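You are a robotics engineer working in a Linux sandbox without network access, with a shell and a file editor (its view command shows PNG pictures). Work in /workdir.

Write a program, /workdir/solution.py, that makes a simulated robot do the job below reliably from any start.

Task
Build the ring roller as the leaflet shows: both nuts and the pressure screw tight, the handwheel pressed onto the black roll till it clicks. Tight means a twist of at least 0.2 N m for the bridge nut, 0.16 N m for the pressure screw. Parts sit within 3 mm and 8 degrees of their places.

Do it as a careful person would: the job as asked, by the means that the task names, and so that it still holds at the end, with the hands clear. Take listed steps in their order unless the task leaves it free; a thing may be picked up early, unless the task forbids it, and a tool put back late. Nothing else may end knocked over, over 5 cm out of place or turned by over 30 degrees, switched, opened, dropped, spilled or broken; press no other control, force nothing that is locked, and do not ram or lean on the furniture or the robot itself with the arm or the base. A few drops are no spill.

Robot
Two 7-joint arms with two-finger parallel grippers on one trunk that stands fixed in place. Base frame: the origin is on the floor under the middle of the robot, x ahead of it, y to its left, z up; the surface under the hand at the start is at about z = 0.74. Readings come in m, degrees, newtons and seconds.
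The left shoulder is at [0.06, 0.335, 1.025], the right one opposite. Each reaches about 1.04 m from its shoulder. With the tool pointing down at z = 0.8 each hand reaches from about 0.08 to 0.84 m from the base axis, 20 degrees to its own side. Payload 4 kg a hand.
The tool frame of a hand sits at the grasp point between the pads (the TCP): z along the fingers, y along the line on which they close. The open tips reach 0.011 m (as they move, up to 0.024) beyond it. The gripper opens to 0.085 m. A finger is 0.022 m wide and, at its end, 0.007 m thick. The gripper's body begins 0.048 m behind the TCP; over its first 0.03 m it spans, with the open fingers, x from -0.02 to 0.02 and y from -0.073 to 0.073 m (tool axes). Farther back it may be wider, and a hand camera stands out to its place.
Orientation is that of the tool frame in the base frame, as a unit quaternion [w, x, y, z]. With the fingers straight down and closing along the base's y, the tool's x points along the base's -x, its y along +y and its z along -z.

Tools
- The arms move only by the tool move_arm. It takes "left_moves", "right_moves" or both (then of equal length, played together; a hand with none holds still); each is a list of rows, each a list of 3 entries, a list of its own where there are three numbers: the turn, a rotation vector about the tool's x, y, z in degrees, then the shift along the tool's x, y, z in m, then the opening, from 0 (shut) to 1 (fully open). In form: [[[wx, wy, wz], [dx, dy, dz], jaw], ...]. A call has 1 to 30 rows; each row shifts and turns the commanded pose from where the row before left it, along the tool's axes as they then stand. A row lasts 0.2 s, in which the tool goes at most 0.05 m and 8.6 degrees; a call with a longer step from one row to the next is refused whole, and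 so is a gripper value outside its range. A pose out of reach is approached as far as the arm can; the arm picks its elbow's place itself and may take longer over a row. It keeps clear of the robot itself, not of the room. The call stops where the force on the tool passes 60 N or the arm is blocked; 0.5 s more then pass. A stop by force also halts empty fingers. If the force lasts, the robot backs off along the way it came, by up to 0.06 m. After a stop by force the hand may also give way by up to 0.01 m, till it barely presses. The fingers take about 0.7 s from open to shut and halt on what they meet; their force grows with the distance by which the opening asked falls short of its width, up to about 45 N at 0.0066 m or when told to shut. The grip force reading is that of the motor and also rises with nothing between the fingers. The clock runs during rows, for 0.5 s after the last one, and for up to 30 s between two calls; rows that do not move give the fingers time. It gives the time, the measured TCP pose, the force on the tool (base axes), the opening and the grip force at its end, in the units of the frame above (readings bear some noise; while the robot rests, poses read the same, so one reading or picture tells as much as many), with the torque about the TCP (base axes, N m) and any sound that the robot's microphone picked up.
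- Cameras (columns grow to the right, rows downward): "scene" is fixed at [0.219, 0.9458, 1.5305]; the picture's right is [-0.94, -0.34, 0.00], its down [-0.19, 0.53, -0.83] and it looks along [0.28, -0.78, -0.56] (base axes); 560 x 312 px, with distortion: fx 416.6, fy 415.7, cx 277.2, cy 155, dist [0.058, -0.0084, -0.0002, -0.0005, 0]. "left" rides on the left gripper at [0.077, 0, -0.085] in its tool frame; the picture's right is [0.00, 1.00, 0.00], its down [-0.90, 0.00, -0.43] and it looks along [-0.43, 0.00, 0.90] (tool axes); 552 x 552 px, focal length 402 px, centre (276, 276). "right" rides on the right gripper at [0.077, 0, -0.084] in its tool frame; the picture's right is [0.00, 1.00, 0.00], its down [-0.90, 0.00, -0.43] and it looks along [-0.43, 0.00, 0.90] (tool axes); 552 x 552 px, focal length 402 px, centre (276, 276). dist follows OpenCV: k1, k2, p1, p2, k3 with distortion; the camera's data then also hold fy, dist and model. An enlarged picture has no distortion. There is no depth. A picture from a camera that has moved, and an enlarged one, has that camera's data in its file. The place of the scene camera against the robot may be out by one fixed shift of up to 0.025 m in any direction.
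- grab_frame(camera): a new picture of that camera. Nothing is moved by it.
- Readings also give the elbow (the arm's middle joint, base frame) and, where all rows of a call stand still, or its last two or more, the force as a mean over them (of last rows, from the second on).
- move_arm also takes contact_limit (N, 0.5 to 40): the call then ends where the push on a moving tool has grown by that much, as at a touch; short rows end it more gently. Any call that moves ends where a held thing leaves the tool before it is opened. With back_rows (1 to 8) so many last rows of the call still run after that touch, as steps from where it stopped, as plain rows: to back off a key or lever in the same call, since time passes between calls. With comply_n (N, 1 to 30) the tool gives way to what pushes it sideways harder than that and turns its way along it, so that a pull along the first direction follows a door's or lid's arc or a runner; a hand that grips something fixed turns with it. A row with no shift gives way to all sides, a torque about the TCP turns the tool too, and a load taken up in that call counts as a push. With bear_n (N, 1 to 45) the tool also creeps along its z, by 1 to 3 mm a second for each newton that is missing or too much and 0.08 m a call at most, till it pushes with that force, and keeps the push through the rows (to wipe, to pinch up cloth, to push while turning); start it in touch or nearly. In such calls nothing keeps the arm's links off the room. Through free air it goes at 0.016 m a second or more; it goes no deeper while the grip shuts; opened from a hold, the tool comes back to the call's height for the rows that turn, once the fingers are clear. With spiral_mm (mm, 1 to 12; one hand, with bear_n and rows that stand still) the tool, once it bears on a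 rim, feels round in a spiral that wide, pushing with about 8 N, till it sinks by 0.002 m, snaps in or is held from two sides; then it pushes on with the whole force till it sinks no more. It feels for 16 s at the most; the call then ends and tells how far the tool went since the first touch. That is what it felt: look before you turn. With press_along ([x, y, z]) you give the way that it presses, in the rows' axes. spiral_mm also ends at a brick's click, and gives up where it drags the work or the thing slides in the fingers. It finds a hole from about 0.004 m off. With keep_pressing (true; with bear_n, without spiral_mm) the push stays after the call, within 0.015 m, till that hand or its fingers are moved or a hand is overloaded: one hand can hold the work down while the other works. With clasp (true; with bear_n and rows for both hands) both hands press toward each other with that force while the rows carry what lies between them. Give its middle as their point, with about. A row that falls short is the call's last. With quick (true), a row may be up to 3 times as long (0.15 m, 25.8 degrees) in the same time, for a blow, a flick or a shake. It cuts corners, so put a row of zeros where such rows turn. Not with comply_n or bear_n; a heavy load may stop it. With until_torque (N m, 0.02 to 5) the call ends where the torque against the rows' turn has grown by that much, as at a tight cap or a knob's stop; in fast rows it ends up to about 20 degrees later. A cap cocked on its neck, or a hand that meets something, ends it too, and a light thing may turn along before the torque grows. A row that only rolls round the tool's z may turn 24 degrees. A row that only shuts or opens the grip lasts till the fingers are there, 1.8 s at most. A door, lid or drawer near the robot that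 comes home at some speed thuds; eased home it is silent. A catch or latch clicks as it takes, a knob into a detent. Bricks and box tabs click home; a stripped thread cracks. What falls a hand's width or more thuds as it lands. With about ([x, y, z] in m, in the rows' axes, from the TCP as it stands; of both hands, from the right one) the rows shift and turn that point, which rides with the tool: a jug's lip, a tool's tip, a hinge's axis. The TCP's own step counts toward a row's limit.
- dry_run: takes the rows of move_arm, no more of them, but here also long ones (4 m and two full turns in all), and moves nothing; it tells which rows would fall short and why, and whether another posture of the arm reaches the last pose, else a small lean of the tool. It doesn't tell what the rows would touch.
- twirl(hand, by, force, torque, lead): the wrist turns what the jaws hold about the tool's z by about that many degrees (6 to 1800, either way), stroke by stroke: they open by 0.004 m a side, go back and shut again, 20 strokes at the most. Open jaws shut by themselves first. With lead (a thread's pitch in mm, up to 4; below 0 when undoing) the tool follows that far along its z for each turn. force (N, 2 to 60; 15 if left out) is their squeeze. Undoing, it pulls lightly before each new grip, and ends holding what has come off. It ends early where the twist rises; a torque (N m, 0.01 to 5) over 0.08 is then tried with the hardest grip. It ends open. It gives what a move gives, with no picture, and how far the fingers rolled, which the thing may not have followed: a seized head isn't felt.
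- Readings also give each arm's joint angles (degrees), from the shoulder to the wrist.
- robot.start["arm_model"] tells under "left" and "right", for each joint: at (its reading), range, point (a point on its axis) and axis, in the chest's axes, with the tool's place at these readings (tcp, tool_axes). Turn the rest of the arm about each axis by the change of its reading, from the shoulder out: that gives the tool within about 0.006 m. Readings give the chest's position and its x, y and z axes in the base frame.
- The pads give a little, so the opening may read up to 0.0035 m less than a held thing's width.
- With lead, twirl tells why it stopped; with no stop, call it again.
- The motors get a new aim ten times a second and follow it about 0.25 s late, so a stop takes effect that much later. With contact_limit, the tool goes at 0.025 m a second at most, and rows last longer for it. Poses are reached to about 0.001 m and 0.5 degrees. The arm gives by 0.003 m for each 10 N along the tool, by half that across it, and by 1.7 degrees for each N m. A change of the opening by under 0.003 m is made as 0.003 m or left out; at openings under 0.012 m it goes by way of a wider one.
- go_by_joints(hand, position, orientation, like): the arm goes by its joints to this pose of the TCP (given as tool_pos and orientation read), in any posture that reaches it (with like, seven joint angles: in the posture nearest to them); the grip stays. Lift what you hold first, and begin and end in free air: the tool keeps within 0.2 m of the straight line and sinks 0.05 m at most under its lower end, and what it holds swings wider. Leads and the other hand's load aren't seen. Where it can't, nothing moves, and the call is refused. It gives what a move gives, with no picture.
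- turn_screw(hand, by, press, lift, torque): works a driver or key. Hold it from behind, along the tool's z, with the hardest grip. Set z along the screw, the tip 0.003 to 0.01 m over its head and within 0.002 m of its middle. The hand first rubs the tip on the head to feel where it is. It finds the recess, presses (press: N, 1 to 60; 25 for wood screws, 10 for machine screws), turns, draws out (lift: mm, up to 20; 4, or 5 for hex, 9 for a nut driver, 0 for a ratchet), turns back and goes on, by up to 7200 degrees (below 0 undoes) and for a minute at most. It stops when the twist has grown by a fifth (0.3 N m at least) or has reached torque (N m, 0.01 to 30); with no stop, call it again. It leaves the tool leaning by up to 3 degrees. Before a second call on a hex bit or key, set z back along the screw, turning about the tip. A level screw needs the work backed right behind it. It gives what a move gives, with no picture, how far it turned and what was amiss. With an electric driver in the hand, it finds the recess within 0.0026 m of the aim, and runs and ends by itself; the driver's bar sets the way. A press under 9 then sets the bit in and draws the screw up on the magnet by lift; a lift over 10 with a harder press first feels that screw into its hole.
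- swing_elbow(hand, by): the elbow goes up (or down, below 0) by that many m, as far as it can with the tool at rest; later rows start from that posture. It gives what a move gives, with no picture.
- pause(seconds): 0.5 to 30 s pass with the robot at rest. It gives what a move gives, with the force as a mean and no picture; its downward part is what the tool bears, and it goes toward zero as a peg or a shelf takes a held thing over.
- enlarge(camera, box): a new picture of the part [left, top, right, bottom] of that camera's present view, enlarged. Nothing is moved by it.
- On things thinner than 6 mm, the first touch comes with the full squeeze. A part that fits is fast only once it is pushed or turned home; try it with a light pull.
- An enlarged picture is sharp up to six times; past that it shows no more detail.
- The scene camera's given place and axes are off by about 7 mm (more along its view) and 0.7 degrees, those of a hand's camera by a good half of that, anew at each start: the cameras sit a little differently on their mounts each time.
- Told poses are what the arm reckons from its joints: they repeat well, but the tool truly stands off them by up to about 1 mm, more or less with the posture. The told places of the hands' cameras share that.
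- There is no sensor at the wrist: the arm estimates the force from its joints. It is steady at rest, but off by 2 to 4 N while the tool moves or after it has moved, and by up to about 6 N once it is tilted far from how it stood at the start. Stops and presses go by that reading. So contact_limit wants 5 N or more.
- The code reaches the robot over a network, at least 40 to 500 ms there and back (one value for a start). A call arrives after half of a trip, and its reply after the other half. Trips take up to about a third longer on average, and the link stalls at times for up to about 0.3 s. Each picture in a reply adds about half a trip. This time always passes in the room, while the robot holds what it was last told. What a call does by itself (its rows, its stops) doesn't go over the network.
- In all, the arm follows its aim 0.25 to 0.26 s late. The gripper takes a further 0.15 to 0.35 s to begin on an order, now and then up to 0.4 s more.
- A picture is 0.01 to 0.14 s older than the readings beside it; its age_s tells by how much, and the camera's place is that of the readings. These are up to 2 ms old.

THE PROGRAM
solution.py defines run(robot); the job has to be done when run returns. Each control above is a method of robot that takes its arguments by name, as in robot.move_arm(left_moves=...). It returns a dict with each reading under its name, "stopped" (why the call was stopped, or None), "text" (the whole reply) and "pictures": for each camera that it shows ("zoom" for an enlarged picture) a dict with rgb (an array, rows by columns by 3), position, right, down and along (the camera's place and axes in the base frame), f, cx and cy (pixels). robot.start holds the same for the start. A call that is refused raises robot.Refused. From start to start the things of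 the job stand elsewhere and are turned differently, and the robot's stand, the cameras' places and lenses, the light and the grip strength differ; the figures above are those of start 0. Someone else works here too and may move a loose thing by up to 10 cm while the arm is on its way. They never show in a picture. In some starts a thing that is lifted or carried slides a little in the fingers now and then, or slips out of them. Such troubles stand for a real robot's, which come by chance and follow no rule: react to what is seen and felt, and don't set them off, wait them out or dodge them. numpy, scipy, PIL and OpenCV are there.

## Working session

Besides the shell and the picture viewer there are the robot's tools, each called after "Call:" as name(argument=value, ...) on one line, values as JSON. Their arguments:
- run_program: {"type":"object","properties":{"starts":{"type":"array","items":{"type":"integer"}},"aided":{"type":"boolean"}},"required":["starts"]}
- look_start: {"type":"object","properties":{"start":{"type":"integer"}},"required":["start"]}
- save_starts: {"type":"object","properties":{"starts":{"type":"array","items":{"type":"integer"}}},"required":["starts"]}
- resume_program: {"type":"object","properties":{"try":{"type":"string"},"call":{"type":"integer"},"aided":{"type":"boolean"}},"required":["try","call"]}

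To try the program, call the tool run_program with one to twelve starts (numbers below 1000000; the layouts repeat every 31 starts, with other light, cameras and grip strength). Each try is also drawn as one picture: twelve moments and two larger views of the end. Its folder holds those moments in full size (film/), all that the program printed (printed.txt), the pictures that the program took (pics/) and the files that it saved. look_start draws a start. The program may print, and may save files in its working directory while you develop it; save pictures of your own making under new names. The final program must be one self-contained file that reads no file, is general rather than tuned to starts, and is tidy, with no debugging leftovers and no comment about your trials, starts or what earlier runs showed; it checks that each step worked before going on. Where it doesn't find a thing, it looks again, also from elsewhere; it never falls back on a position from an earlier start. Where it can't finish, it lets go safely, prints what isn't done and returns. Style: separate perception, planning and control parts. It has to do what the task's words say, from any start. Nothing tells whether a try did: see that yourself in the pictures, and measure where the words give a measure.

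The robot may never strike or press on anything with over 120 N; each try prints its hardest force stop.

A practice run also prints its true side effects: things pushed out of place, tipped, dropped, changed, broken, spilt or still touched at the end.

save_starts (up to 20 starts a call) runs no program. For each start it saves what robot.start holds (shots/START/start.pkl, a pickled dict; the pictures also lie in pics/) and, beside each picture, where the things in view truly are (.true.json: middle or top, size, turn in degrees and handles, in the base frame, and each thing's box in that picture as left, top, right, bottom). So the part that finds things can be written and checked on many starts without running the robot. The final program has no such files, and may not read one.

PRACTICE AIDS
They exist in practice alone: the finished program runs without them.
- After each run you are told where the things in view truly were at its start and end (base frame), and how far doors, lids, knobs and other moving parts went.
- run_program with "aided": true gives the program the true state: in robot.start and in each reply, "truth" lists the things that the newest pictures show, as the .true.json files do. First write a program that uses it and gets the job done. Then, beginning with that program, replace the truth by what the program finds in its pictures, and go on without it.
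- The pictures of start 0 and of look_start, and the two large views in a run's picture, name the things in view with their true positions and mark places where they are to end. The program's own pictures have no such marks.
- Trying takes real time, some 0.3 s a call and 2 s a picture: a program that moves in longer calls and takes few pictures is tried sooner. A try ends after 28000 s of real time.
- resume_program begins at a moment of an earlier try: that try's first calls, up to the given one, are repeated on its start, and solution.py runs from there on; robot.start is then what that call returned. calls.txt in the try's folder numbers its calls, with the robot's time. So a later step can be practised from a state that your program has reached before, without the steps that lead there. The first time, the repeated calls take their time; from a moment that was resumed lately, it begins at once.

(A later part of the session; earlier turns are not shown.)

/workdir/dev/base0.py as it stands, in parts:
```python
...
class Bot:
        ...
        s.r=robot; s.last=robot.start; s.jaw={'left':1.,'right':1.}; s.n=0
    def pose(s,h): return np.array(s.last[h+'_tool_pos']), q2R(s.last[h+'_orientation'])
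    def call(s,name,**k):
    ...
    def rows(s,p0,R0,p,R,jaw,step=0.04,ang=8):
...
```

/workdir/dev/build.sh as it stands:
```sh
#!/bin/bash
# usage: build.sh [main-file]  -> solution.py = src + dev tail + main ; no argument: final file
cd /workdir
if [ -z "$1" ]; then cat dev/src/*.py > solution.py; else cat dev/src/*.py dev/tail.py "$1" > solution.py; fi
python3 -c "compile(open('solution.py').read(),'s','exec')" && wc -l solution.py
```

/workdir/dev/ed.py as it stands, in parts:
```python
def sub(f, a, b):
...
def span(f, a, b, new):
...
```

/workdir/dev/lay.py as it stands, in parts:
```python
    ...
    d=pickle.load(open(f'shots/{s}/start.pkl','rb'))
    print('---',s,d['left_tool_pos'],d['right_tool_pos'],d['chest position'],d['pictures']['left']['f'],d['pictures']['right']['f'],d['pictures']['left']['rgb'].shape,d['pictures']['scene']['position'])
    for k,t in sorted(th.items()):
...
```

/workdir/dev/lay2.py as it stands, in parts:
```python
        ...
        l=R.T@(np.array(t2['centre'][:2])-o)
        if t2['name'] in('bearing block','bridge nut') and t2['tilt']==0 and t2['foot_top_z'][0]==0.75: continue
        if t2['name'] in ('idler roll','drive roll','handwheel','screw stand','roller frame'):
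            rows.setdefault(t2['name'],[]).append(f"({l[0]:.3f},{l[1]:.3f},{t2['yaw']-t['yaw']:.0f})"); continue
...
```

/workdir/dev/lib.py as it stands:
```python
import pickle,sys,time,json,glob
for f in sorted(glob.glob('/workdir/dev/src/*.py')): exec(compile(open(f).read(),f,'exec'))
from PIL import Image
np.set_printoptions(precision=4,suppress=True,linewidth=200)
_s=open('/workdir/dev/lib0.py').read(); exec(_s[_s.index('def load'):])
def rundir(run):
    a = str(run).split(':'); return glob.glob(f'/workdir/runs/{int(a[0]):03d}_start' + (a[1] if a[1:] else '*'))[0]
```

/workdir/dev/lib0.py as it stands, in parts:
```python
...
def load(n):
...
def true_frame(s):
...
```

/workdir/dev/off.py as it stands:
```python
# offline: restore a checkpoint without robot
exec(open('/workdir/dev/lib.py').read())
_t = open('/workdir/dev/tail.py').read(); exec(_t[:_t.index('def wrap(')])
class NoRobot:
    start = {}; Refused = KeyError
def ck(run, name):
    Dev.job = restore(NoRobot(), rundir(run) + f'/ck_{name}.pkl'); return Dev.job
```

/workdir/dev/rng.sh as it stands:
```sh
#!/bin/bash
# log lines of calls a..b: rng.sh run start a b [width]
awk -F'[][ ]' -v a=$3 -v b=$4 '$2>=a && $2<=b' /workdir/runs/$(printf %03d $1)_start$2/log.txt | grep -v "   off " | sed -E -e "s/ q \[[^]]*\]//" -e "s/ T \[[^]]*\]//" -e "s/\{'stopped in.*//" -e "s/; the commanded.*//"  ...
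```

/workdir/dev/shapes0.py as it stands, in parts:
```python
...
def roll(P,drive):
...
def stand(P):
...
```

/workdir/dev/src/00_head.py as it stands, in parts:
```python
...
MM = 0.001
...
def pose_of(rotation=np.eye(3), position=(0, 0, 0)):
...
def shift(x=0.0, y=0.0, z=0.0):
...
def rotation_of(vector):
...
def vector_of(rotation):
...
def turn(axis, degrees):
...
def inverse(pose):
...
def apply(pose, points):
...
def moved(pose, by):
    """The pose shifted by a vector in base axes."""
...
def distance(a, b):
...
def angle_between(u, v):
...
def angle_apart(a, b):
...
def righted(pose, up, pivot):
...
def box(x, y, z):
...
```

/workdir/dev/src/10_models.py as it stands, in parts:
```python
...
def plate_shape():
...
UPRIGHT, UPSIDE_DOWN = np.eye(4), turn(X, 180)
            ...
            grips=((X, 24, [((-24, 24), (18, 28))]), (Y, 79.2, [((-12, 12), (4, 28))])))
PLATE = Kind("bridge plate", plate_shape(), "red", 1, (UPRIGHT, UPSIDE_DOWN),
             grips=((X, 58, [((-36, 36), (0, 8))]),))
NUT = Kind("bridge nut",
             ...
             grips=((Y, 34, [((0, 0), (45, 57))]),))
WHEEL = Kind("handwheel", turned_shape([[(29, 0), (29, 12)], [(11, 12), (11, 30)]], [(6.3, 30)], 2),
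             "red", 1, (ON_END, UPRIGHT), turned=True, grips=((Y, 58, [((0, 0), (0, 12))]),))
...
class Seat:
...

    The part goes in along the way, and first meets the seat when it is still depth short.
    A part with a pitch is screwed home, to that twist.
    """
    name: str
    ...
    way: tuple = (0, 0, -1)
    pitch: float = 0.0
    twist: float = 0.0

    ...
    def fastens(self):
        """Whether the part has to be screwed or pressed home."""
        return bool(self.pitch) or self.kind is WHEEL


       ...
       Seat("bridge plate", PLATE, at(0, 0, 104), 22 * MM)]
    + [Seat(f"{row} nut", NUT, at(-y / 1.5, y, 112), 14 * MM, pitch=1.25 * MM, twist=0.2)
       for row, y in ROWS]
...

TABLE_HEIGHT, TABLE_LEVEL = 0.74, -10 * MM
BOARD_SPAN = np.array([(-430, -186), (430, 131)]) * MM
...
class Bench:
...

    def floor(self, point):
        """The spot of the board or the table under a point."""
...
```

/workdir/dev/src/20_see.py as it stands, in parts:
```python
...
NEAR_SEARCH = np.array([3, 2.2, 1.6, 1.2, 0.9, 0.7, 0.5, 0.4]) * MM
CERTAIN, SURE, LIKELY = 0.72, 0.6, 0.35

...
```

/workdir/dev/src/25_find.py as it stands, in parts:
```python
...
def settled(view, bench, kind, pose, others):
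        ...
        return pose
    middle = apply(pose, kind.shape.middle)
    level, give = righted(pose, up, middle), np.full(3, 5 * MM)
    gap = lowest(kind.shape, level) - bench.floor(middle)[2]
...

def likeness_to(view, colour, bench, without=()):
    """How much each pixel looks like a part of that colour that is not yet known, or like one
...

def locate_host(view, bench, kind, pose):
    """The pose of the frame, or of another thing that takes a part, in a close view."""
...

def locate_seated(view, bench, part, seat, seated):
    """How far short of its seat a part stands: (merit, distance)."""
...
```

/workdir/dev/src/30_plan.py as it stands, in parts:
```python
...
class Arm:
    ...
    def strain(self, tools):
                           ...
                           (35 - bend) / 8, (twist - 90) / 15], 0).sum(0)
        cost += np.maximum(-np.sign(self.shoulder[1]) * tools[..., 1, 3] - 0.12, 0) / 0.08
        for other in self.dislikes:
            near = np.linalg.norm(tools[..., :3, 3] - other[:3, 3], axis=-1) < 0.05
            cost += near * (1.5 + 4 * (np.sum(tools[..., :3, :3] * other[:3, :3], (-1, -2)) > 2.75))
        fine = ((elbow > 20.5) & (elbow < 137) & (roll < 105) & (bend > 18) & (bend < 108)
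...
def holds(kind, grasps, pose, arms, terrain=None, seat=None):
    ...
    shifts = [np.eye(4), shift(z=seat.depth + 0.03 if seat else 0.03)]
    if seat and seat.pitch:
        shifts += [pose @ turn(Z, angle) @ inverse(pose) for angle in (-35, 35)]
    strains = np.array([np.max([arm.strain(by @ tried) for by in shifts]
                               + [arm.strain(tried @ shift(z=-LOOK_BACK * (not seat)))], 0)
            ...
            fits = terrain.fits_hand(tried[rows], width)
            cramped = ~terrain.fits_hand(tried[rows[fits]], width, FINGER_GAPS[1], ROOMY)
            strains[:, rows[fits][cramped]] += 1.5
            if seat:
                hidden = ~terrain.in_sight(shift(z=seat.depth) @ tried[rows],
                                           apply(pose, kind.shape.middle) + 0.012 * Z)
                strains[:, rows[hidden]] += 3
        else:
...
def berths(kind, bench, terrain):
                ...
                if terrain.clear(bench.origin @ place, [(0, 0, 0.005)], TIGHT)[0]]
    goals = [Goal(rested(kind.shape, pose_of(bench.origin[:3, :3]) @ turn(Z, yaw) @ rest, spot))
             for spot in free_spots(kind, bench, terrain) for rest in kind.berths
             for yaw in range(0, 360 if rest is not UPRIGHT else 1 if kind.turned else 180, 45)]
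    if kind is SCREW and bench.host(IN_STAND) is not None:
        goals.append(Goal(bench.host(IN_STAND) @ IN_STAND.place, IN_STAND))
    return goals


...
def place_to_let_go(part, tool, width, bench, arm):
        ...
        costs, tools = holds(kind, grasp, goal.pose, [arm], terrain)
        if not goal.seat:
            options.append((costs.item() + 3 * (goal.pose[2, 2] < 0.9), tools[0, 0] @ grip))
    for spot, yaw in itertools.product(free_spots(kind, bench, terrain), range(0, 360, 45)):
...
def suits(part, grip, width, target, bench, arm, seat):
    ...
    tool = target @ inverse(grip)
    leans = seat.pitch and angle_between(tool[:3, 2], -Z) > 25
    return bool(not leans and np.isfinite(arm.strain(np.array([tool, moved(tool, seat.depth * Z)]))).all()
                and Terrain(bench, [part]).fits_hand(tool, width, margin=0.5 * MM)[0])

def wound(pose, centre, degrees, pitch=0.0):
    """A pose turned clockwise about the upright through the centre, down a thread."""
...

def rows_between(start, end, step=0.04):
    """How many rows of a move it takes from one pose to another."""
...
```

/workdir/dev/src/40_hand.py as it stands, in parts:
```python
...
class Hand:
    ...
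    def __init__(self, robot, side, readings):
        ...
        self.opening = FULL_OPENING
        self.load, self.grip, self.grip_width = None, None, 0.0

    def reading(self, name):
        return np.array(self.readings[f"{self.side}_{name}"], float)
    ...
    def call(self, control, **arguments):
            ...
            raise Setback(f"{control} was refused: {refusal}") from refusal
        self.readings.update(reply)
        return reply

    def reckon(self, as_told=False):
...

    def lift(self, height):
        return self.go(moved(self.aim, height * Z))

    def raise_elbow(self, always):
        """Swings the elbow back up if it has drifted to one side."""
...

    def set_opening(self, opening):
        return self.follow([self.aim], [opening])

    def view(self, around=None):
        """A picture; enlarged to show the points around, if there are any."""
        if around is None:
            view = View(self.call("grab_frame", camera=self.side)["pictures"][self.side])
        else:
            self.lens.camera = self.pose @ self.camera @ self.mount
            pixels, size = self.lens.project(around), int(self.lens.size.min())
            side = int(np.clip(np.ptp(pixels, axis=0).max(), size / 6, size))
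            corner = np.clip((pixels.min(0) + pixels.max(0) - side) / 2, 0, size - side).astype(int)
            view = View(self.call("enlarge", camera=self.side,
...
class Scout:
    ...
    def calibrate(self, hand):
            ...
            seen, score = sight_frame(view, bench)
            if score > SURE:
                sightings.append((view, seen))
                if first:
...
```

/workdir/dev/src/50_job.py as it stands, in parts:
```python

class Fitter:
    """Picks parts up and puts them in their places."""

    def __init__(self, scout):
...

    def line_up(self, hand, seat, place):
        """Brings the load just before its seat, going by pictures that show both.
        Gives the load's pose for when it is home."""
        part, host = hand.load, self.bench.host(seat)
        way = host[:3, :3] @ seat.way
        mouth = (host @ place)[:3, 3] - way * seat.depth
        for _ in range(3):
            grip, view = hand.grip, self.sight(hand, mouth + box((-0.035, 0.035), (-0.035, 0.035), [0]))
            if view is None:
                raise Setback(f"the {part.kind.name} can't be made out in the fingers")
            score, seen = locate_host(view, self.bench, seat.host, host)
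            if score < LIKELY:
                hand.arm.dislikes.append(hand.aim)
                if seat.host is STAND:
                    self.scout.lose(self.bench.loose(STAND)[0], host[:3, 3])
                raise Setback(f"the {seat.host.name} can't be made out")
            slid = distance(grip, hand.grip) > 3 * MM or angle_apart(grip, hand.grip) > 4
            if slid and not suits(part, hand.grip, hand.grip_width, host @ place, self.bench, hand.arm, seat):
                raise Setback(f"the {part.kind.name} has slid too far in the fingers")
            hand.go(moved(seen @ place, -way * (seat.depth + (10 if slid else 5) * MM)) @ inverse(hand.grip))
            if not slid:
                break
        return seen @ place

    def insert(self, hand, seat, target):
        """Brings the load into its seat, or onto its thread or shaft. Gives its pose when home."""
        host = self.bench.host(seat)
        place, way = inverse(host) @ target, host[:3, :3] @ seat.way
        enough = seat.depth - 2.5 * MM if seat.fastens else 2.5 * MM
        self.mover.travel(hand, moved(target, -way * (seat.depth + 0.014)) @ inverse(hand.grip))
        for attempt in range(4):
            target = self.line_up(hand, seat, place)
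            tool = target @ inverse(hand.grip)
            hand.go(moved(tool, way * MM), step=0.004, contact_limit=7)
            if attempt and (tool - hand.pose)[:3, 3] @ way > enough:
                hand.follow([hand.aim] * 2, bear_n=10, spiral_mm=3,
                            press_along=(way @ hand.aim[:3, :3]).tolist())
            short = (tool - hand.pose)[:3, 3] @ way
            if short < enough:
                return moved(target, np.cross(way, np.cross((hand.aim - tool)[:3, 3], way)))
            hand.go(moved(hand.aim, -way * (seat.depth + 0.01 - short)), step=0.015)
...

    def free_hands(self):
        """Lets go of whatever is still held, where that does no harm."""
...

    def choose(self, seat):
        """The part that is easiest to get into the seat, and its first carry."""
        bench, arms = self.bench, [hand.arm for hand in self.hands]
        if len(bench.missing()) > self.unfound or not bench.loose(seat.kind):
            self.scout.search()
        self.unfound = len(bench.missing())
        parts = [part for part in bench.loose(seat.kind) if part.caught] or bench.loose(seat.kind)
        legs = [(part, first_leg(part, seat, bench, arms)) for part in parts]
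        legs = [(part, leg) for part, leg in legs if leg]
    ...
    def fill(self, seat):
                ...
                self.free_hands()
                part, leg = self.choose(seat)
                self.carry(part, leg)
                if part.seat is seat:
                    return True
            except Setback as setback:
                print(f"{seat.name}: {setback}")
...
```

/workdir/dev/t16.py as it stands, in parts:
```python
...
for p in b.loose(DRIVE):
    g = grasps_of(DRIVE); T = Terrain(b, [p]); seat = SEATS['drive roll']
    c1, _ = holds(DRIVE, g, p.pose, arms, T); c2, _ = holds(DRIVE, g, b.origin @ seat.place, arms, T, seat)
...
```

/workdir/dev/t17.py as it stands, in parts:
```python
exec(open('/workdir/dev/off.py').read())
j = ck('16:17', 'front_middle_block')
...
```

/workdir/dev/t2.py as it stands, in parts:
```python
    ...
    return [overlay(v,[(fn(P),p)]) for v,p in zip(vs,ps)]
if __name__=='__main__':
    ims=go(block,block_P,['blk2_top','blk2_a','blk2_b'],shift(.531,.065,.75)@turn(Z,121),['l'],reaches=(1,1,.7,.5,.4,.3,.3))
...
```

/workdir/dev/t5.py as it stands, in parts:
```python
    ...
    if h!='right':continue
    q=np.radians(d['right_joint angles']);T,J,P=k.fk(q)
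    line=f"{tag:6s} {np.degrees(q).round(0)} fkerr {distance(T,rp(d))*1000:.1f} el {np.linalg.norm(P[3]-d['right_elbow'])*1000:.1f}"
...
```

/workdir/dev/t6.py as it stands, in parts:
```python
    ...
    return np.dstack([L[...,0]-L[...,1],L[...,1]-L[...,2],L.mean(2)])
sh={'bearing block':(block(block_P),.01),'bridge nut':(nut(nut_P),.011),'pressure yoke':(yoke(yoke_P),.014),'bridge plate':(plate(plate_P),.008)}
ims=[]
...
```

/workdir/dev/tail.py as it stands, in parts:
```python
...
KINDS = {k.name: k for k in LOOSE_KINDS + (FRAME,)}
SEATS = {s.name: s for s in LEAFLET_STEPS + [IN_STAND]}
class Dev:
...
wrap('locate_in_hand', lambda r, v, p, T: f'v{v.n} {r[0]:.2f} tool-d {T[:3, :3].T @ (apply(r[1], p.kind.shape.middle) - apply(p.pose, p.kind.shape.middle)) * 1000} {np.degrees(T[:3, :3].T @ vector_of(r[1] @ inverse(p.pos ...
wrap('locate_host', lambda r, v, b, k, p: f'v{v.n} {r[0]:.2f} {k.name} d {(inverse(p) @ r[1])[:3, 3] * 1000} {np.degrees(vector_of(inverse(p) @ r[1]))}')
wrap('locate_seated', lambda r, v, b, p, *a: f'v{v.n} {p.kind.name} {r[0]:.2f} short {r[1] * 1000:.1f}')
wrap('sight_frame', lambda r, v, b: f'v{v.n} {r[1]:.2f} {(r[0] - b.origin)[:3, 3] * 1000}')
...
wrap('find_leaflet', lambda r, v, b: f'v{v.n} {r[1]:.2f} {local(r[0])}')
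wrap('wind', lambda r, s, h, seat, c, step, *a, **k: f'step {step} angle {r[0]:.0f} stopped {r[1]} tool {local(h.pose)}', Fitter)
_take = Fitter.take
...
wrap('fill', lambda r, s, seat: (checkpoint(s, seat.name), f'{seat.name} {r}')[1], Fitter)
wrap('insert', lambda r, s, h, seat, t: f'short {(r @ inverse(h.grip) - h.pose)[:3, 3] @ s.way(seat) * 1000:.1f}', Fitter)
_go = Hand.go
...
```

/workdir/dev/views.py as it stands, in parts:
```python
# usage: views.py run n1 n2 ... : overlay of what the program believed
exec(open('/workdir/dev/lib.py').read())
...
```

```bash
cd /workdir && cp -r dev/src dev/src_016
cat > dev/e1.py <<'E'
exec(open('/workdir/dev/ed.py').read())
# ---- models
sub('1', '''PLATE = Kind("bridge plate", plate_shape(), "red", 1, (UPRIGHT, UPSIDE_DOWN),
             grips=''', '''PLATE = Kind("bridge plate", plate_shape(), "red", 1, (UPRIGHT, ON_SIDE, UPSIDE_DOWN),
             (UPRIGHT, ON_SIDE), grips=''')
sub('1', '[(6.3, 30)], 2)', '[(5.4, 30)], 2)')
sub('1', '''    A part with a pitch is screwed home, to that twist.
''', '''    A part with a twist is screwed home, at least that tight (N m).
''')
sub('1', '''    pitch: float = 0.0
''', '')
sub('1', 'return bool(self.pitch) or', 'return bool(self.twist) or')
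span('1', '    + [Seat(f"{row} nut"', 'TABLE_HEIGHT, TABLE_LEVEL', '''    + [Seat(f"{row} nut", NUT, at(-y / 1.5, y, 112), 14 * MM, twist=0.2) for row, y in ROWS]
    + [Seat("pressure screw", SCREW, at(0, 0, -2.5), 18.5 * MM, host=PLATE, twist=0.16),
       Seat("handwheel", WHEEL, at(0, -73.6, 67.65) @ TO_BACK, 16.4 * MM, way=(0, 1, 0))])
THREAD_PITCH = 1.25 * MM

''')
sub('2', 'CERTAIN, SURE, LIKELY = 0.72, 0.6, 0.35', 'CERTAIN, SURE, FAIR, LIKELY = 0.72, 0.6, 0.45, 0.35')
# ---- perception
span('25', '    middle = apply(pose, kind.shape.middle)\n    level, give', 'def likeness_to', '''    level, score = fit_pose(kind.shape, righted(pose, up, apply(pose, kind.shape.middle)), [view],
                            NEAR_SEARCH[-5:], others, give=((0.1, 0.1, 5), 5 * MM))
    if score < edge_score(kind.shape, pose, [view], others) - 0.05:
        return pose
    middle = apply(level, kind.shape.middle)
    gap = lowest(kind.shape, level) - bench.floor(middle)[2]
    if abs(gap) > 3.5 * MM:
        return level
    return moved(level, view.at_height(view.project(middle), middle[2] - gap) - middle)


''')
# ---- planning
sub('3', '''    if seat and seat.pitch:
        shifts += [pose @ turn(Z, angle) @ inverse(pose) for angle in (-35, 35)]
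''', '')
sub('3', '''    if seat and seat.pitch:
        strains += np.where(tilts > 3, 2 * REGRIP_COST + tilts / 2, 0)
''', '')
sub('3', '''~terrain.fits_hand(tried[rows[fits]], width, FINGER_GAPS[1], ROOMY)''',
 '''~terrain.fits_hand(shift(z=ROOMY - TIGHT) @ tried[rows[fits]], width,
                                         FINGER_GAPS[1], ROOMY)''')
sub('3', '''                hidden = ~terrain.in_sight(shift(z=seat.depth) @ tried[rows],
                                           apply(pose, kind.shape.middle) + 0.012 * Z)
                strains[:, rows[hidden]] += 3''', '''                way = terrain.back[:3, :3].T @ seat.way
                mouth = apply(pose, kind.shape.middle) + 0.012 * way * (1, 1, -1)
                hidden = ~terrain.in_sight(shift(*-seat.depth * way) @ tried[rows], mouth)
                strains[:, rows[hidden]] += 4''')
sub('3', '''        cost += np.maximum(-np.sign(self.shoulder[1]) * tools[..., 1, 3] - 0.12, 0) / 0.08
''', '''        cost += np.maximum(-np.sign(self.shoulder[1]) * tools[..., 1, 3] - 0.12, 0) / 0.08
        to_other = np.linalg.norm(tools[..., :2, 3] - self.shoulder[:2] * (1, -1), axis=-1)
        cost += np.maximum(0.42 - to_other, 0) / 0.01
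''')
sub('3', '''    goals = [Goal(rested(kind.shape, pose_of(bench.origin[:3, :3]) @ turn(Z, yaw) @ rest, spot))
             for spot in free_spots(kind, bench, terrain) for rest in kind.berths
             for yaw in range(0, 360 if rest is not UPRIGHT else 1 if kind.turned else 180, 45)]
    if kind is SCREW and bench.host(IN_STAND) is not None:
        goals.append(Goal(bench.host(IN_STAND) @ IN_STAND.place, IN_STAND))
    return goals
''', '''    return [Goal(rested(kind.shape, pose_of(bench.origin[:3, :3]) @ turn(Z, yaw) @ rest, spot))
            for spot in free_spots(kind, bench, terrain) for rest in kind.berths
            for yaw in range(0, 360 if rest is not UPRIGHT else 1 if kind.turned else 180, 45)]
''')
sub('3', '''        if not goal.seat:
            options.append((costs''', '''        options.append((costs''')
sub('3', '''    leans = seat.pitch and angle_between(tool[:3, 2], -Z) > 25
    return bool(not leans and np.isfinite''', '''    return bool(np.isfinite''')
span('3', 'def wound(', 'def rows_between', '''def twirling_pose(part, arm, rise=0.0):
    """The tool pose with the head of a part on its thread between the pads, or so much over
    it: wound back for the first stroke, and leaned no more than the arm's length asks for."""
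    _, width, [(_, (low, high))] = part.kind.grips[0]
    head = apply(part.pose, (0, 0, (low + high) / 2 * MM)) + rise * Z
    back = shift(z=((high - low) / 2 + 1) * MM - tip_reach(width * MM))
    heading = np.degrees(np.arctan2(*(head - arm.shoulder)[1::-1]))
    upright = shift(*head) @ turn(Z, heading + 60) @ DOWN
    return pose_of(arm.within_reach(upright @ back)[:3, :3], head) @ back


def twirling_cost(part, arm):
    tool = twirling_pose(part, arm)
    return min(arm.strain(tool), 10) + 2 * angle_between(tool[:3, 2], -Z)


''')
# ---- control
sub('4', 'if score > SURE:\n                sightings', 'if score > FAIR:\n                sightings')
sub('4', '''        self.load, self.grip, self.grip_width = None, None, 0.0
''', '''        self.load, self.grip, self.grip_width = None, None, 0.0
        self.clicked = False
''')
sub('4', '''        self.readings.update(reply)
''', '''        self.readings.update(reply)
        self.clicked |= any(sound in str(reply.get("heard")) for sound in ("snap", "click"))
''')
sub('4', '''    def lift(self, height):
        return self.go(moved(self.aim, height * Z))

''', '')
sub('4', '''    def set_opening(self, opening):
        return self.follow([self.aim], [opening])
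''', '''    def set_opening(self, opening):
        self.follow([self.aim], [opening])
        self.reckon()

    def twirl(self, degrees, torque):
        """Turns what is between the fingers down its thread. Gives whether it came tight."""
        reply = self.call("twirl", hand=self.side, by=degrees, force=20, torque=torque,
                          lead=THREAD_PITCH / MM)
        self.reckon()
        self.opening = self.width
        return "rose to the torque" in str(reply["stopped"])
''')
span('5', '    def line_up(', '    def free_hands', '''    def line_up(self, hand, seat, place):
        """Brings the load just before its seat, going by pictures that show both.
        Gives the load's pose for when it is home."""
        part, host, way = hand.load, self.bench.host(seat), self.way(seat)
        mouth = (host @ place)[:3, 3] - way * seat.depth
        for _ in range(3):
            grip, view = hand.grip, self.sight(hand, mouth + box((-0.035, 0.035), (-0.035, 0.035), [0]))
            if view is None:
                raise Setback(f"the {part.kind.name} can't be made out in the fingers")
            target = locate_host(view, self.bench, seat) @ place
            slid = distance(grip, hand.grip) > 3 * MM or angle_apart(grip, hand.grip) > 4
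            if slid and not suits(part, hand.grip, hand.grip_width, host @ place, self.bench, hand.arm, seat):
                raise Setback(f"the {part.kind.name} has slid too far in the fingers")
            hand.go(moved(target, -way * (seat.depth + (10 if slid else 5) * MM)) @ inverse(hand.grip))
            if not slid:
                break
        return target

    def insert(self, hand, seat, target):
        """Brings the load into its seat, or onto its thread or shaft."""
        place, way = inverse(self.bench.host(seat)) @ target, self.way(seat)
        enough = seat.depth - 3.5 * MM if seat.fastens else 2.5 * MM
        self.mover.travel(hand, moved(target, -way * (seat.depth + 0.014)) @ inverse(hand.grip))
        for attempt in range(4):
            tool = self.line_up(hand, seat, place) @ inverse(hand.grip)
            hand.go(moved(tool, way * MM), step=0.002, contact_limit=7)
            if attempt and (tool - hand.pose)[:3, 3] @ way > enough:
                hand.follow([hand.aim] * 2, bear_n=10, spiral_mm=3,
                            press_along=(way @ hand.aim[:3, :3]).tolist())
            short = (tool - hand.pose)[:3, 3] @ way
            if short < enough:
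                hand.load.caught = seat.fastens
                return
            hand.go(moved(hand.aim, -way * (seat.depth + 0.012 - short)), step=0.015)
        hand.arm.dislikes.append(tool)
        raise Setback(f"the {hand.load.kind.name} does not go in")

    def press_home(self, hand, seat):
        """Presses the load onto its shaft, harder each time, till it clicks."""
        for force in (16, 20, 24, 28, 33, 40):
            if not hand.clicked:
                push = straight(hand.aim, moved(hand.aim, 0.011 * self.way(seat)), 0.5 * MM)
                hand.follow(push + push[7:8], contact_limit=force)
        if not hand.clicked:
            raise Setback(f"the {hand.load.kind.name} does not click")

    def carry(self, part, leg):
        hand, seat = self.hands[leg.arm], leg.goal.seat
        target = leg.end @ inverse(leg.tool) @ part.pose
        self.take(hand, part, leg)
        hand.clicked = False
        if not part.caught:
            hand.go(moved(hand.aim, 0.025 * Z), step=0.015)
            if seat is None:
                self.put_down(hand, target)
                return
            self.insert(hand, seat, target)
        if seat.fastens and not seat.twist:
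            self.press_home(hand, seat)
        self.let_go(hand, seat.depth + 0.02)
        if not seat.twist:
            self.confirm(hand, part, seat)

    def screw_home(self, part, seat):
        """Runs a part that stands on its thread down, and tightens it."""
        hand = min(self.hands, key=lambda hand: twirling_cost(part, hand.arm))
        opening = part.kind.grips[0][1] * MM + 2 * FINGER_GAPS[0]
        self.mover.travel(hand, twirling_pose(part, hand.arm, 0.035), opening)
        for _ in range(4):
            if not self.gauge(hand, part, seat, seat.depth) < seat.depth:
                raise Setback(f"the {part.kind.name} is not on its thread")
            hand.opening = opening
            if hand.go(twirling_pose(part, hand.arm), step=0.005, contact_limit=9)["stopped"]:
                hand.go(moved(hand.aim, 0.02 * Z))
                raise Setback(f"the fingers don't get round the {part.kind.name}")
            tight = hand.twirl(1260, TWIST_RESERVE * seat.twist)
            hand.go(twirling_pose(part, hand.arm, 0.035))
            if tight:
                self.confirm(hand, part, seat)
                return
        raise Setback(f"the {part.kind.name} does not come tight")

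    def way(self, seat):
        return self.bench.origin[:3, :3] @ seat.way

    def gauge(self, hand, part, seat, hoped):
        """Measures how far short of its seat a part stands, from further sides too unless it
        plainly is less than hoped. A part that is not there is given up as lost."""
        host, looks = self.bench.host(seat), [(0.0, np.inf, None)]
        part.pose = nearest_alike(part.kind, host @ seat.place, part.pose)
        for towards in (None, (0.3, 1, -1.3), (1, 0.3, -1.3), (-1, 0.3, -1.3)):
            if towards:
                self.scout.aim(apply(part.pose, part.kind.shape.middle), (0.2, 0.27), towards, [hand])
            view = hand.view(surroundings(part, 0.025))
            home = locate_host(view, self.bench, seat) @ inverse(host) @ part.pose
            merit, short = locate_seated(view, self.bench, part, seat, home)
            plain = merit > FAIR and short < hoped
            looks.append((merit + 0.15 * plain, short, home))
            if plain:
                break
        merit, short, home = max(looks, key=lambda look: look[0])
        if merit < LIKELY:
            self.scout.lose(part, part.pose[:3, 3])
            return np.inf
        if short > SEATED or hoped > SEATED:
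            part.pose = moved(home, -short * self.way(seat))
        part.caught &= short < seat.depth
        return short

    def confirm(self, hand, part, seat):
        if self.gauge(hand, part, seat, SEATED) > SEATED:
            raise Setback(f"the {part.kind.name} does not sit right")
        part.seat, part.caught = seat, False

''')
sub('5', '''                part, leg = self.choose(seat)
                self.carry(part, leg)
                if part.seat is seat:
                    return True
''', '''                if not (seat.twist and self.bench.caught()):
                    self.carry(*self.choose(seat))
                if seat.twist and self.bench.caught():
                    self.screw_home(self.bench.caught()[0], seat)
                if any(part.seat is seat for part in self.bench.parts):
                    return True
''')
sub('5', '[part for part in bench.loose(seat.kind) if part.caught] or', 'bench.caught() or')
sub('5', '''

class Fitter:''', '''

SEATED, TWIST_RESERVE = 2.2 * MM, 1.75


class Fitter:''')
sub('1', '''    def floor(self, point):''', '''    def caught(self):
        return [part for part in self.parts if part.caught]

    def floor(self, point):''')
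span('25', 'def locate_host', 'def locate_seated', '''def locate_host(view, bench, seat):
    """The pose of the thing that a seat belongs to, as a close view shows it; the pose that is
    known already if the view shows too little of it."""
    others = [(part.kind.shape, part.pose) for part in bench.parts if part.kind is not seat.host]
    pose, score = max((fit_pose(seat.host.shape, bench.host(seat), [view], reaches, others,
                                give=(0.5, reaches[1]))
                       for reaches in (NEAR_SEARCH, np.r_[WIDE_SEARCH[2:4], NEAR_SEARCH])),
                      key=lambda fit: fit[1])
    return pose if score > LIKELY else bench.host(seat)


''')
sub('tail.py', 'LEAFLET_STEPS + [IN_STAND]', 'LEAFLET_STEPS'); sub('views.py', 'LEAFLET_STEPS + [IN_STAND]', 'LEAFLET_STEPS')
span('tail.py', "wrap('locate_host'", "wrap('locate_seated'", '''wrap('locate_host', lambda r, v, b, s: f'v{v.n} {edge_score(s.host.shape, r, [v], [(p.kind.shape, p.pose) for p in b.parts if p.kind is not s.host]):.2f} {s.host.name} d {(inverse(b.host(s)) @ r)[:3, 3] * 1000} {np.degrees(vector_of(inverse(b.host(s)) @ r))}')
''')
span('tail.py', "wrap('wind'", "_take = ", '')
span('tail.py', "wrap('insert'", "_go = ", '''wrap('insert', lambda r, s, h, seat, t: f'short {(t @ inverse(h.grip) - h.pose)[:3, 3] @ s.way(seat) * 1000:.1f}', Fitter)
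''')
E
python3 dev/e1.py && dev/build.sh && grep -n "IN_STAND\|\.pitch\|\.lift(" dev/src/*.py
```

```text
2089 solution.py
```

```bash
cd /workdir && cat > dev/e2.py <<'E'
exec(open('/workdir/dev/ed.py').read())
span('1', '    def caught(self):', '    def floor', '''    def caught(self, seat):
        """The loose part that stands on a seat's thread or shaft, if there is one."""
        for part in self.loose(seat.kind):
            off = inverse(self.host(seat) @ seat.place) @ part.pose
            part.caught = bool(seat.fastens and off[2, 2] > 0.9 and np.hypot(*off[:2, 3]) < 6 * MM
                               and abs(off[2, 3]) < seat.depth)
        return next((part for part in self.loose(seat.kind) if part.caught), None)

''')
sub('5', '''                if not (seat.twist and self.bench.caught()):
                    self.carry(*self.choose(seat))
                if seat.twist and self.bench.caught():
                    self.screw_home(self.bench.caught()[0], seat)
''', '''                self.look_for(seat.kind)
                if seat.twist and self.bench.caught(seat):
                    self.screw_home(self.bench.caught(seat), seat)
                else:
                    self.carry(*self.choose(seat))
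''')
sub('5', '''    def choose(self, seat):
        """The part that is easiest to get into the seat, and its first carry."""
        bench, arms = self.bench, [hand.arm for hand in self.hands]
        if len(bench.missing()) > self.unfound or not bench.loose(seat.kind):
            self.scout.search()
        self.unfound = len(bench.missing())
        parts = bench.caught() or bench.loose(seat.kind)
''', '''    def look_for(self, kind):
        """Searches the bench if no part of the kind is known, or if any part has gone missing."""
        if len(self.bench.missing()) > self.unfound or not self.bench.loose(kind):
            self.scout.search()
        self.unfound = len(self.bench.missing())

    def choose(self, seat):
        """The part that is easiest to get into the seat, and its first carry."""
        bench, arms = self.bench, [hand.arm for hand in self.hands]
        parts = [bench.caught(seat)] if bench.caught(seat) else bench.loose(seat.kind)
''')
sub('5', '''        if short > SEATED or hoped > SEATED:
            part.pose = moved(home, -short * self.way(seat))
        part.caught &= short < seat.depth
''', '''        part.pose = moved(home, -short * self.way(seat))
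''')
sub('5', '''        part.seat, part.caught = seat, False
''', '''        part.pose = nearest_alike(part.kind, self.bench.host(seat) @ seat.place, part.pose)
        part.seat, part.caught = seat, False
''')
sub('5', '''            hand.opening = opening
            if hand.go(twirling_pose''', '''            self.mover.travel(hand, twirling_pose(part, hand.arm, 0.03), opening)
            if hand.go(twirling_pose''')
E
python3 dev/e2.py; cat > dev/fake.py <<'E'
# kinematic dry run of the whole job with perfect perception: fake.py layout...
exec(open('/workdir/dev/off.py').read())
NAMES = {'bearing block': BLOCK, 'idler roll': IDLER, 'drive roll': DRIVE, 'pressure yoke': YOKE, 'bridge plate': PLATE, 'bridge nut': NUT, 'pressure screw': SCREW}
def layout(s, rng, shuffle):
    F = true_frame(s % 31); b = Bench(F); b.leaflet = F @ shift(0, .2, TABLE_LEVEL); things = {}
    for f in glob.glob(f'/workdir/shots/{s % 31}/**/*.true.json', recursive=True):
        T = json.load(open(f)); T = T['things'] if isinstance(T, dict) else T
        for t in T:
            if t['name'] in NAMES: things[(t['name'], *t['centre'])] = t
    b.parts = [Part(IDLER, F @ at(195, 59, 24) @ TO_FRONT), Part(IDLER, F @ at(275, 59, 24) @ TO_FRONT), Part(DRIVE, F @ at(355, 59, 24) @ TO_FRONT),
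               Part(WHEEL, F @ at(370, -105, 29) @ TO_BACK), Part(STAND, F @ at(194, -97, 0))]
    for t in things.values():
        k = NAMES[t['name']]
        if k in (IDLER, DRIVE) or shuffle: continue
        rest = min(k.rests, key=lambda r: abs(angle_between(r[:3, 2], Z) - t['tilt']) + rng.random())
        b.parts.append(Part(k, rested(k.shape, turn(Z, t['yaw']) @ rest, b.floor(np.array(t['centre'])))))
    for k in b.missing():
        while 1:
            p = apply(F, (rng.uniform(.1, .45) if k is SCREW else rng.uniform(-.42, .05), rng.uniform(-.15, .1), 0))
            if all(np.linalg.norm((apply(o.pose, o.kind.shape.middle) - p)[:2]) > o.kind.shape.radius + k.shape.radius + .015 for o in b.parts) and (np.abs(apply(inverse(F), p)[:2]) > np.array([.11, .075]) + k.shape.radius).any(): break
        b.parts.append(Part(k, rested(k.shape, turn(Z, rng.uniform(0, 360)) @ (k.rests[0] if rng.random() > .15 * shuffle else k.rests[rng.integers(len(k.rests))]), p)))
    return b
class Fake:
    Refused = KeyError
    def __init__(s, start): s.start = start; s.t = 0; s.w = 0
    def reply(s, h, stopped=None, **more):
        T = h.cmd; q = Rotation.from_matrix(T[:3, :3]).as_quat()
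        return {h.side + '_tool_pos': T[:3, 3], h.side + '_orientation': np.roll(q, 1), h.side + '_width': h.w, h.side + '_joint angles': np.degrees(h.q), 'stopped': stopped, **more}
    def move_arm(s, **k):
        h = s.hands['right_moves' in k]; stopped = None
        for w, d, jaw in k[h.side + '_moves']:
            assert np.linalg.norm(w) < 8.6 and np.linalg.norm(d) < .05, (w, d)
            T = h.cmd @ pose_of(rotation_of(np.radians(w)), d); tr = h.arm.track(h.q, [T]); s.t += .2
            if not tr: stopped = 'blocked'; s.out.append('BLOCKED'); break
            h.cmd, h.q, h.w = T, tr[0], jaw * .085 if jaw else s.w
        s.t += 1
        return s.reply(h, stopped, **({'heard': 'snap'} if k.get('contact_limit', 0) > 15 else {}))
    def swing_elbow(s, hand, by):
        h = s.hands[hand == 'right']; q = h.arm.posture(h.cmd); tr = h.arm.track(q, [h.cmd])
        if tr and np.abs(q - h.q).max() < 2: h.q = tr[0]
        return s.reply(h)
    def twirl(s, hand, **k): return s.reply(s.hands[hand == 'right'], 'rose to the torque')
Hand.view = lambda *a: 1
locate = lambda v, b, p: (1, p.pose); locate_in_hand = lambda v, p, t: (1, p.pose); locate_host = lambda v, b, s: b.host(s); locate_seated = lambda *a: (1, 0)
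Scout.search = Scout.look_at = Scout.lose = lambda *a: None
def ready(s):
    for h in s.hands: h.calibrated = True
    return s.hands
Scout.get_ready = ready
_take = Fitter.take
def take(s, hand, part, leg):
    R.w = leg.width; R.out.append(f'{part.kind.name.split()[-1][:2]}{hand.side[0].upper()}{leg.cost:.0f}' + ('' if leg.goal.seat else '>')); _take(s, hand, part, leg)
Fitter.take = take
_print = print
def print(*a): R.out.append('[' + str(a[0]).split(': ')[1][4:] + ']')
def one(s):
    global R, J
    R = Fake(pickle.load(open(f'/workdir/shots/{s % 31}/start.pkl', 'rb'))); R.out = []; rd = dict(R.start)
    R.hands = [Hand(R, side, rd) for side in ('left', 'right')]
    for h in R.hands: h.cmd, h.q, h.w = h.pose, h.joints, .085
    J = Dev.job = Fitter(Scout(Mover(R.hands, layout(s, np.random.default_rng(s), s > 30)))); t = time.time()
    ok = all(J.fill(seat) for seat in LEAFLET_STEPS); J.finish()
    _print(s, 'OK' if ok else 'FAIL', f'{R.t:.0f}s cpu {time.time() - t:.0f}', ' '.join(R.out), flush=True)
if __name__ == '__main__':
    for s in sys.argv[1:]: one(int(s))
E
(python3 dev/fake.py $(seq 0 2 30) > dev/f0.txt 2>&1 & python3 dev/fake.py $(seq 1 2 30) > dev/f1.txt 2>&1; wait); cat dev/f0.txt dev/f1.txt | sort -n | cut -c1-420
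```

```text
0 OK 374s cpu 9 blR2 blR3 blR4 blR5 roR1 roR1 blL7 blL14 roR0 yoR0 plR3 nuR1 nuL2 scR7 haR5
1 FAIL 187s cpu 8 blR2 blR3 blR3 blR9 roR2 roR1 blL20> blR5 [earing block is in sight and in reach] [earing block is in sight and in reach] [earing block is in sight and in reach]
2 OK 400s cpu 8 blR2 blL3 blL5 blL2 roR1 roR1 blL4 blL8 roR0 yoL0 plL2 nuL0 nuL0 scR19> scL6 haR5
3 OK 457s cpu 12 blR2 blR3 blR2 blL3 roR1 roR1 blL9 blL43> blR29> blR4 roR0 yoL1 plL5 nuL0 nuL1 scR19> scL6 haR7
4 OK 410s cpu 8 blR2 blR3 blL4 blR5 roR1 roR1 blR7 blR9 roR0 yoR0 plR1 nuL2 nuL2 scR18> scL6 haR4
5 OK 387s cpu 8 blR2 blL2 blR2 blL3 roR1 roR1 blL6 blL9 roR0 yoL1 plL4 nuL0 nuL0 scR9 haR6
6 FAIL 311s cpu 11 blR3 blR5 blL5 blL16> blR3 roR2 roR2 blL14 blL9 roR1 yoR0 plR3 nuL4 [ridge nut is in sight and in reach] [ridge nut is in sight and in reach] [ridge nut is in sight and in reach]
7 OK 416s cpu 10 blR2 blR3 blL4 blR7 roR2 roR1 blR7 blL10 roR0 yoR0 plR2 nuL2 nuL2 scR10 [right arm has no clear way] scR12 [right arm has no clear way] scR17 [right arm has no clear way] scR19> scL6 haR5
8 FAIL 236s cpu 4 blR2 blR3 blR2 blL3 roR1 roR1 blL5 blL8 roR0 yoR2 [ridge plate is in sight and in reach] [ridge plate is in sight and in reach] [ridge plate is in sight and in reach]
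9 OK 406s cpu 8 blR2 blR3 blR6 blR6 roR2 roR2 blR7 blL18> blR3 roR2 yoL16 plR1 nuR2 nuL5 scR8 haR4
10 FAIL 174s cpu 5 blL4 blL2 blL4 blL3 roR3 roR1 blL6 [earing block is in sight and in reach] [earing block is in sight and in reach] [earing block is in sight and in reach]
11 OK 405s cpu 10 blL3 blL2 blL4 blL7 roL1 roL1 blL20 blL31> blL6 roL1 yoL29> yoL15 plL2 nuL0 nuL0 scR24> scL7 haL2
12 FAIL 194s cpu 8 blL4 blL3 blL4 blL10 roR2 roR1 blL33> blL6 [earing block is in sight and in reach] [earing block is in sight and in reach] [earing block is in sight and in reach]
13 FAIL 171s cpu 5 blR2 blR3 blR3 blL3 roR1 roR1 blL4 [earing block is in sight and in reach] [earing block is in sight and in reach] [earing block is in sight and in reach]
14 OK 339s cpu 6 blL4 blL2 blL4 blL3 roL1 roL2 blL4 blL8 roL4 yoL0 plL4 nuL0 nuL1 scL6 haL3
15 OK 406s cpu 9 blR5 blR5 blL4 blR8 roR2 roR1 blL7 blR16> blR3 roR0 yoR0 plR2 nuL2 nuL0 scR6 haR5
16 FAIL 163s cpu 5 blR5 blR5 blR5 blR10 roR2 roR2 blL9 [earing block is in sight and in reach] [earing block is in sight and in reach] [earing block is in sight and in reach]
17 OK 436s cpu 10 blL5 blR6 blL4 blL5 roR4 roR2 blL6 blR32> blR3 roR3 yoR1 plL3 nuL2 nuL2 scR19> scL6 haR5
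18 OK 429s cpu 9 blL7 blR6 blL5 blR9 roR7 roR4 blL21> blR8 blL23> blR3 roR5 yoR1 plR5 nuL2 nuL2 scR13 haR4
19 OK 404s cpu 8 blR2 blL2 blR3 blL2 roR1 roR2 blL4 blL9 roR0 yoL1 plL5 nuL0 nuL0 scL8 haR10
20 OK 392s cpu 10 blR2 blR3 blR2 blR3 roR1 roR1 blR5 blR17> blR3 roR0 yoR0 plR1 nuR0 nuR2 scR12 [right arm has no clear way] scR18 [right arm has no clear way] scR20> scR7 haR6
21 OK 381s cpu 7 blR2 blR4 blL4 blL4 roR1 roR1 blL6 blL8 roR0 yoR0 plR3 nuL1 nuL0 scR9 haR6
22 OK 423s cpu 11 blR2 blR5 blL4 blL6 roR1 roR1 blL18> blL4 blR29> blR3 roR0 yoR1 plL2 nuL0 nuL1 scR7 haR5
23 OK 379s cpu 10 blR2 blR3 blR2 blR3 roR1 roR1 blR5 blR6 roR0 yoR1 plR1 nuR0 nuR1 scR20> [right arm has no clear way] scR25> [right arm has no clear way] scR31> [right arm has no clear way] scR33> scR7 haR5
24 FAIL 0s cpu 5 [earing block is in sight and in reach] [earing block is in sight and in reach] [earing block is in sight and in reach]
25 FAIL 240s cpu 6 blR2 blR3 blR2 blR6 roR1 roR1 blR6 blR16> blR3 roR0 yoR0 [ridge plate is in sight and in reach] [ridge plate is in sight and in reach] [ridge plate is in sight and in reach]
26 FAIL 177s cpu 6 blL3 blR6 blL4 blL11 roL6 roR2 blL6 [earing block is in sight and in reach] [earing block is in sight and in reach] [earing block is in sight and in reach]
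27 OK 448s cpu 19 blR2 blL4 blR2 blL3 roR1 roR1 blL15 blR27> blL14 roR0 yoR2 plR2 nuL0 nuL1 scR10 [right arm has no clear way] scR15 [right arm has no clear way] scR21 [right arm has no clear way] scR21> scL6 haR7
28 OK 405s cpu 9 blR2 blR2 blR2 blR3 roR1 roR1 blR7 blR45> blL40> blR7 roR0 yoR2 plR1 nuR0 nuR1 scR7 haR4
29 OK 391s cpu 10 blL5 blR7 blL4 blL5 roR2 roR1 blL5 blR7 roR0 yoR0 plL3 nuL1 nuL0 scR7 [right arm has no clear way] scR11 haR4
30 FAIL 142s cpu 8 blR3 blR5 blL5 blR6 roR1 roR1 [earing block is in sight and in reach] [earing block is in sight and in reach] [earing block is in sight and in reach]
```

```bash
cd /workdir && cat > dev/t18.py <<'E'
__name__ = 'x'; exec(open('/workdir/dev/fake.py').read())
for s in map(int, sys.argv[1:]):
    one(s); b = J.bench; arms = [h.arm for h in J.hands]
    seat = next((q for q in LEAFLET_STEPS if not any(p.seat is q for p in b.parts)), None)
    if seat:
      for p in b.loose(seat.kind):
        g = grasps_of(p.kind); T = Terrain(b, [p])
        c1, _ = holds(p.kind, g, p.pose, arms, T); c0, _ = holds(p.kind, g, p.pose, arms); c2, _ = holds(p.kind, g, b.host(seat) @ seat.place, arms, T, seat)
        _print('    ', seat.name, local(p.pose), p.pose[:3, 3], np.isfinite(c0).sum(1), np.isfinite(c1).sum(1), np.isfinite(c2).sum(1), np.isfinite(c1 + c2).sum(1))
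E
(python3 dev/t18.py 1 6 8 10 12 13 > dev/f0.txt 2>&1 & python3 dev/t18.py 16 24 25 26 30 > dev/f1.txt 2>&1; wait); cat dev/f0.txt dev/f1.txt | cut -c1-170 | sed -E 's/^([0-9]+ FAIL).*/\1/; s/ +/ /g'
```

```text
1 FAIL
 front middle block [-231. 149.61 5. ] z[-0.98 0.17 0. ] x[-0. 0. -1.] [0.86 0.03 0.76] [0 0] [0 0] [248 368] [0 0]
6 FAIL
 front nut [-482. -120. 12.] z[-0. 0. -1.] x[-0.6 -0.8 0. ] [0.56 0.32 0.76] [24 2] [24 2] [172 290] [0 0]
8 FAIL
 bridge plate [-268.96 -194.73 -10. ] z[0. 0. 1.] x[-0.09 -1. 0. ] [0.32 0.14 0.74] [18 42] [0 0] [432 194] [0 0]
10 FAIL
 front middle block [-246.08 136.76 -10. ] z[0. 0. 1.] x[-0.68 -0.73 0. ] [0.74 0.33 0.74] [418 0] [0 0] [332 370] [0 0]
12 FAIL
 front middle block [-399.9 -187.19 -10. ] z[0. 0. 1.] x[-0.34 -0.94 0. ] [0.41 0.4 0.74] [264 44] [0 0] [332 340] [0 0]
13 FAIL
 front middle block [-287. 136. -10.] z[0. 0. 1.] x[0.91 0.42 0. ] [0.74 0.2 0.74] [424 42] [0 0] [294 342] [0 0]
16 FAIL
 front middle block [ -63.55 -192.03 -10. ] z[0. 0. 1.] x[-0.52 -0.86 0. ] [ 0.47 -0.04 0.74] [340 312] [0 0] [288 372] [0 0]
24 FAIL
 back left block [-128.88 -135.4 0. ] z[0. 0. 1.] x[0.19 0.98 0. ] [ 0.59 -0.01 0.75] [352 404] [334 388] [0 0] [0 0]
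 back left block [78.8 98.59 0. ] z[0. 0. 1.] x[-0.84 0.54 0. ] [ 0.81 -0.24 0.75] [ 0 384] [ 0 162] [0 0] [0 0]
 back left block [-282.75 -214.92 5. ] z[-0.91 0.41 0. ] x[-0. 0. -1.] [0.53 0.15 0.76] [604 108] [452 102] [0 0] [0 0]
 back left block [-270.91 48.76 0. ] z[0. 0. 1.] x[-0.16 -0.99 0. ] [0.79 0.11 0.75] [64 88] [64 58] [0 0] [0 0]
 back left block [-430.01 -169.06 -10. ] z[0. 0. 1.] x[-1. -0.09 0. ] [0.59 0.29 0.74] [302 140] [0 0] [0 0] [0 0]
 back left block [-294.19 126.76 0. ] z[0. 0. 1.] x[ 0.99 -0.1 0. ] [0.87 0.13 0.75] [26 0] [26 0] [0 0] [0 0]
25 FAIL
 bridge plate [-382.4 -186.43 -10. ] z[0. 0. 1.] x[-0.34 -0.94 0. ] [ 0.67 -0.04 0.74] [54 32] [0 0] [144 316] [0 0]
26 FAIL
 front middle block [-288.8 137.51 -10. ] z[0. 0. 1.] x[0.09 1. 0. ] [0.79 0.36 0.74] [48 0] [0 0] [344 356] [0 0]
30 FAIL
 back middle block [-146.32 131.47 -10. ] z[0. 0. 1.] x[ 0.87 -0.5 0. ] [0.77 0.01 0.74] [ 64 214] [0 0] [278 366] [0 0]
 back middle block [-286.56 144.02 -10. ] z[0. 0. 1.] x[ 0.53 -0.85 0. ] [0.78 0.15 0.74] [384 16] [0 0] [278 366] [0 0]
```

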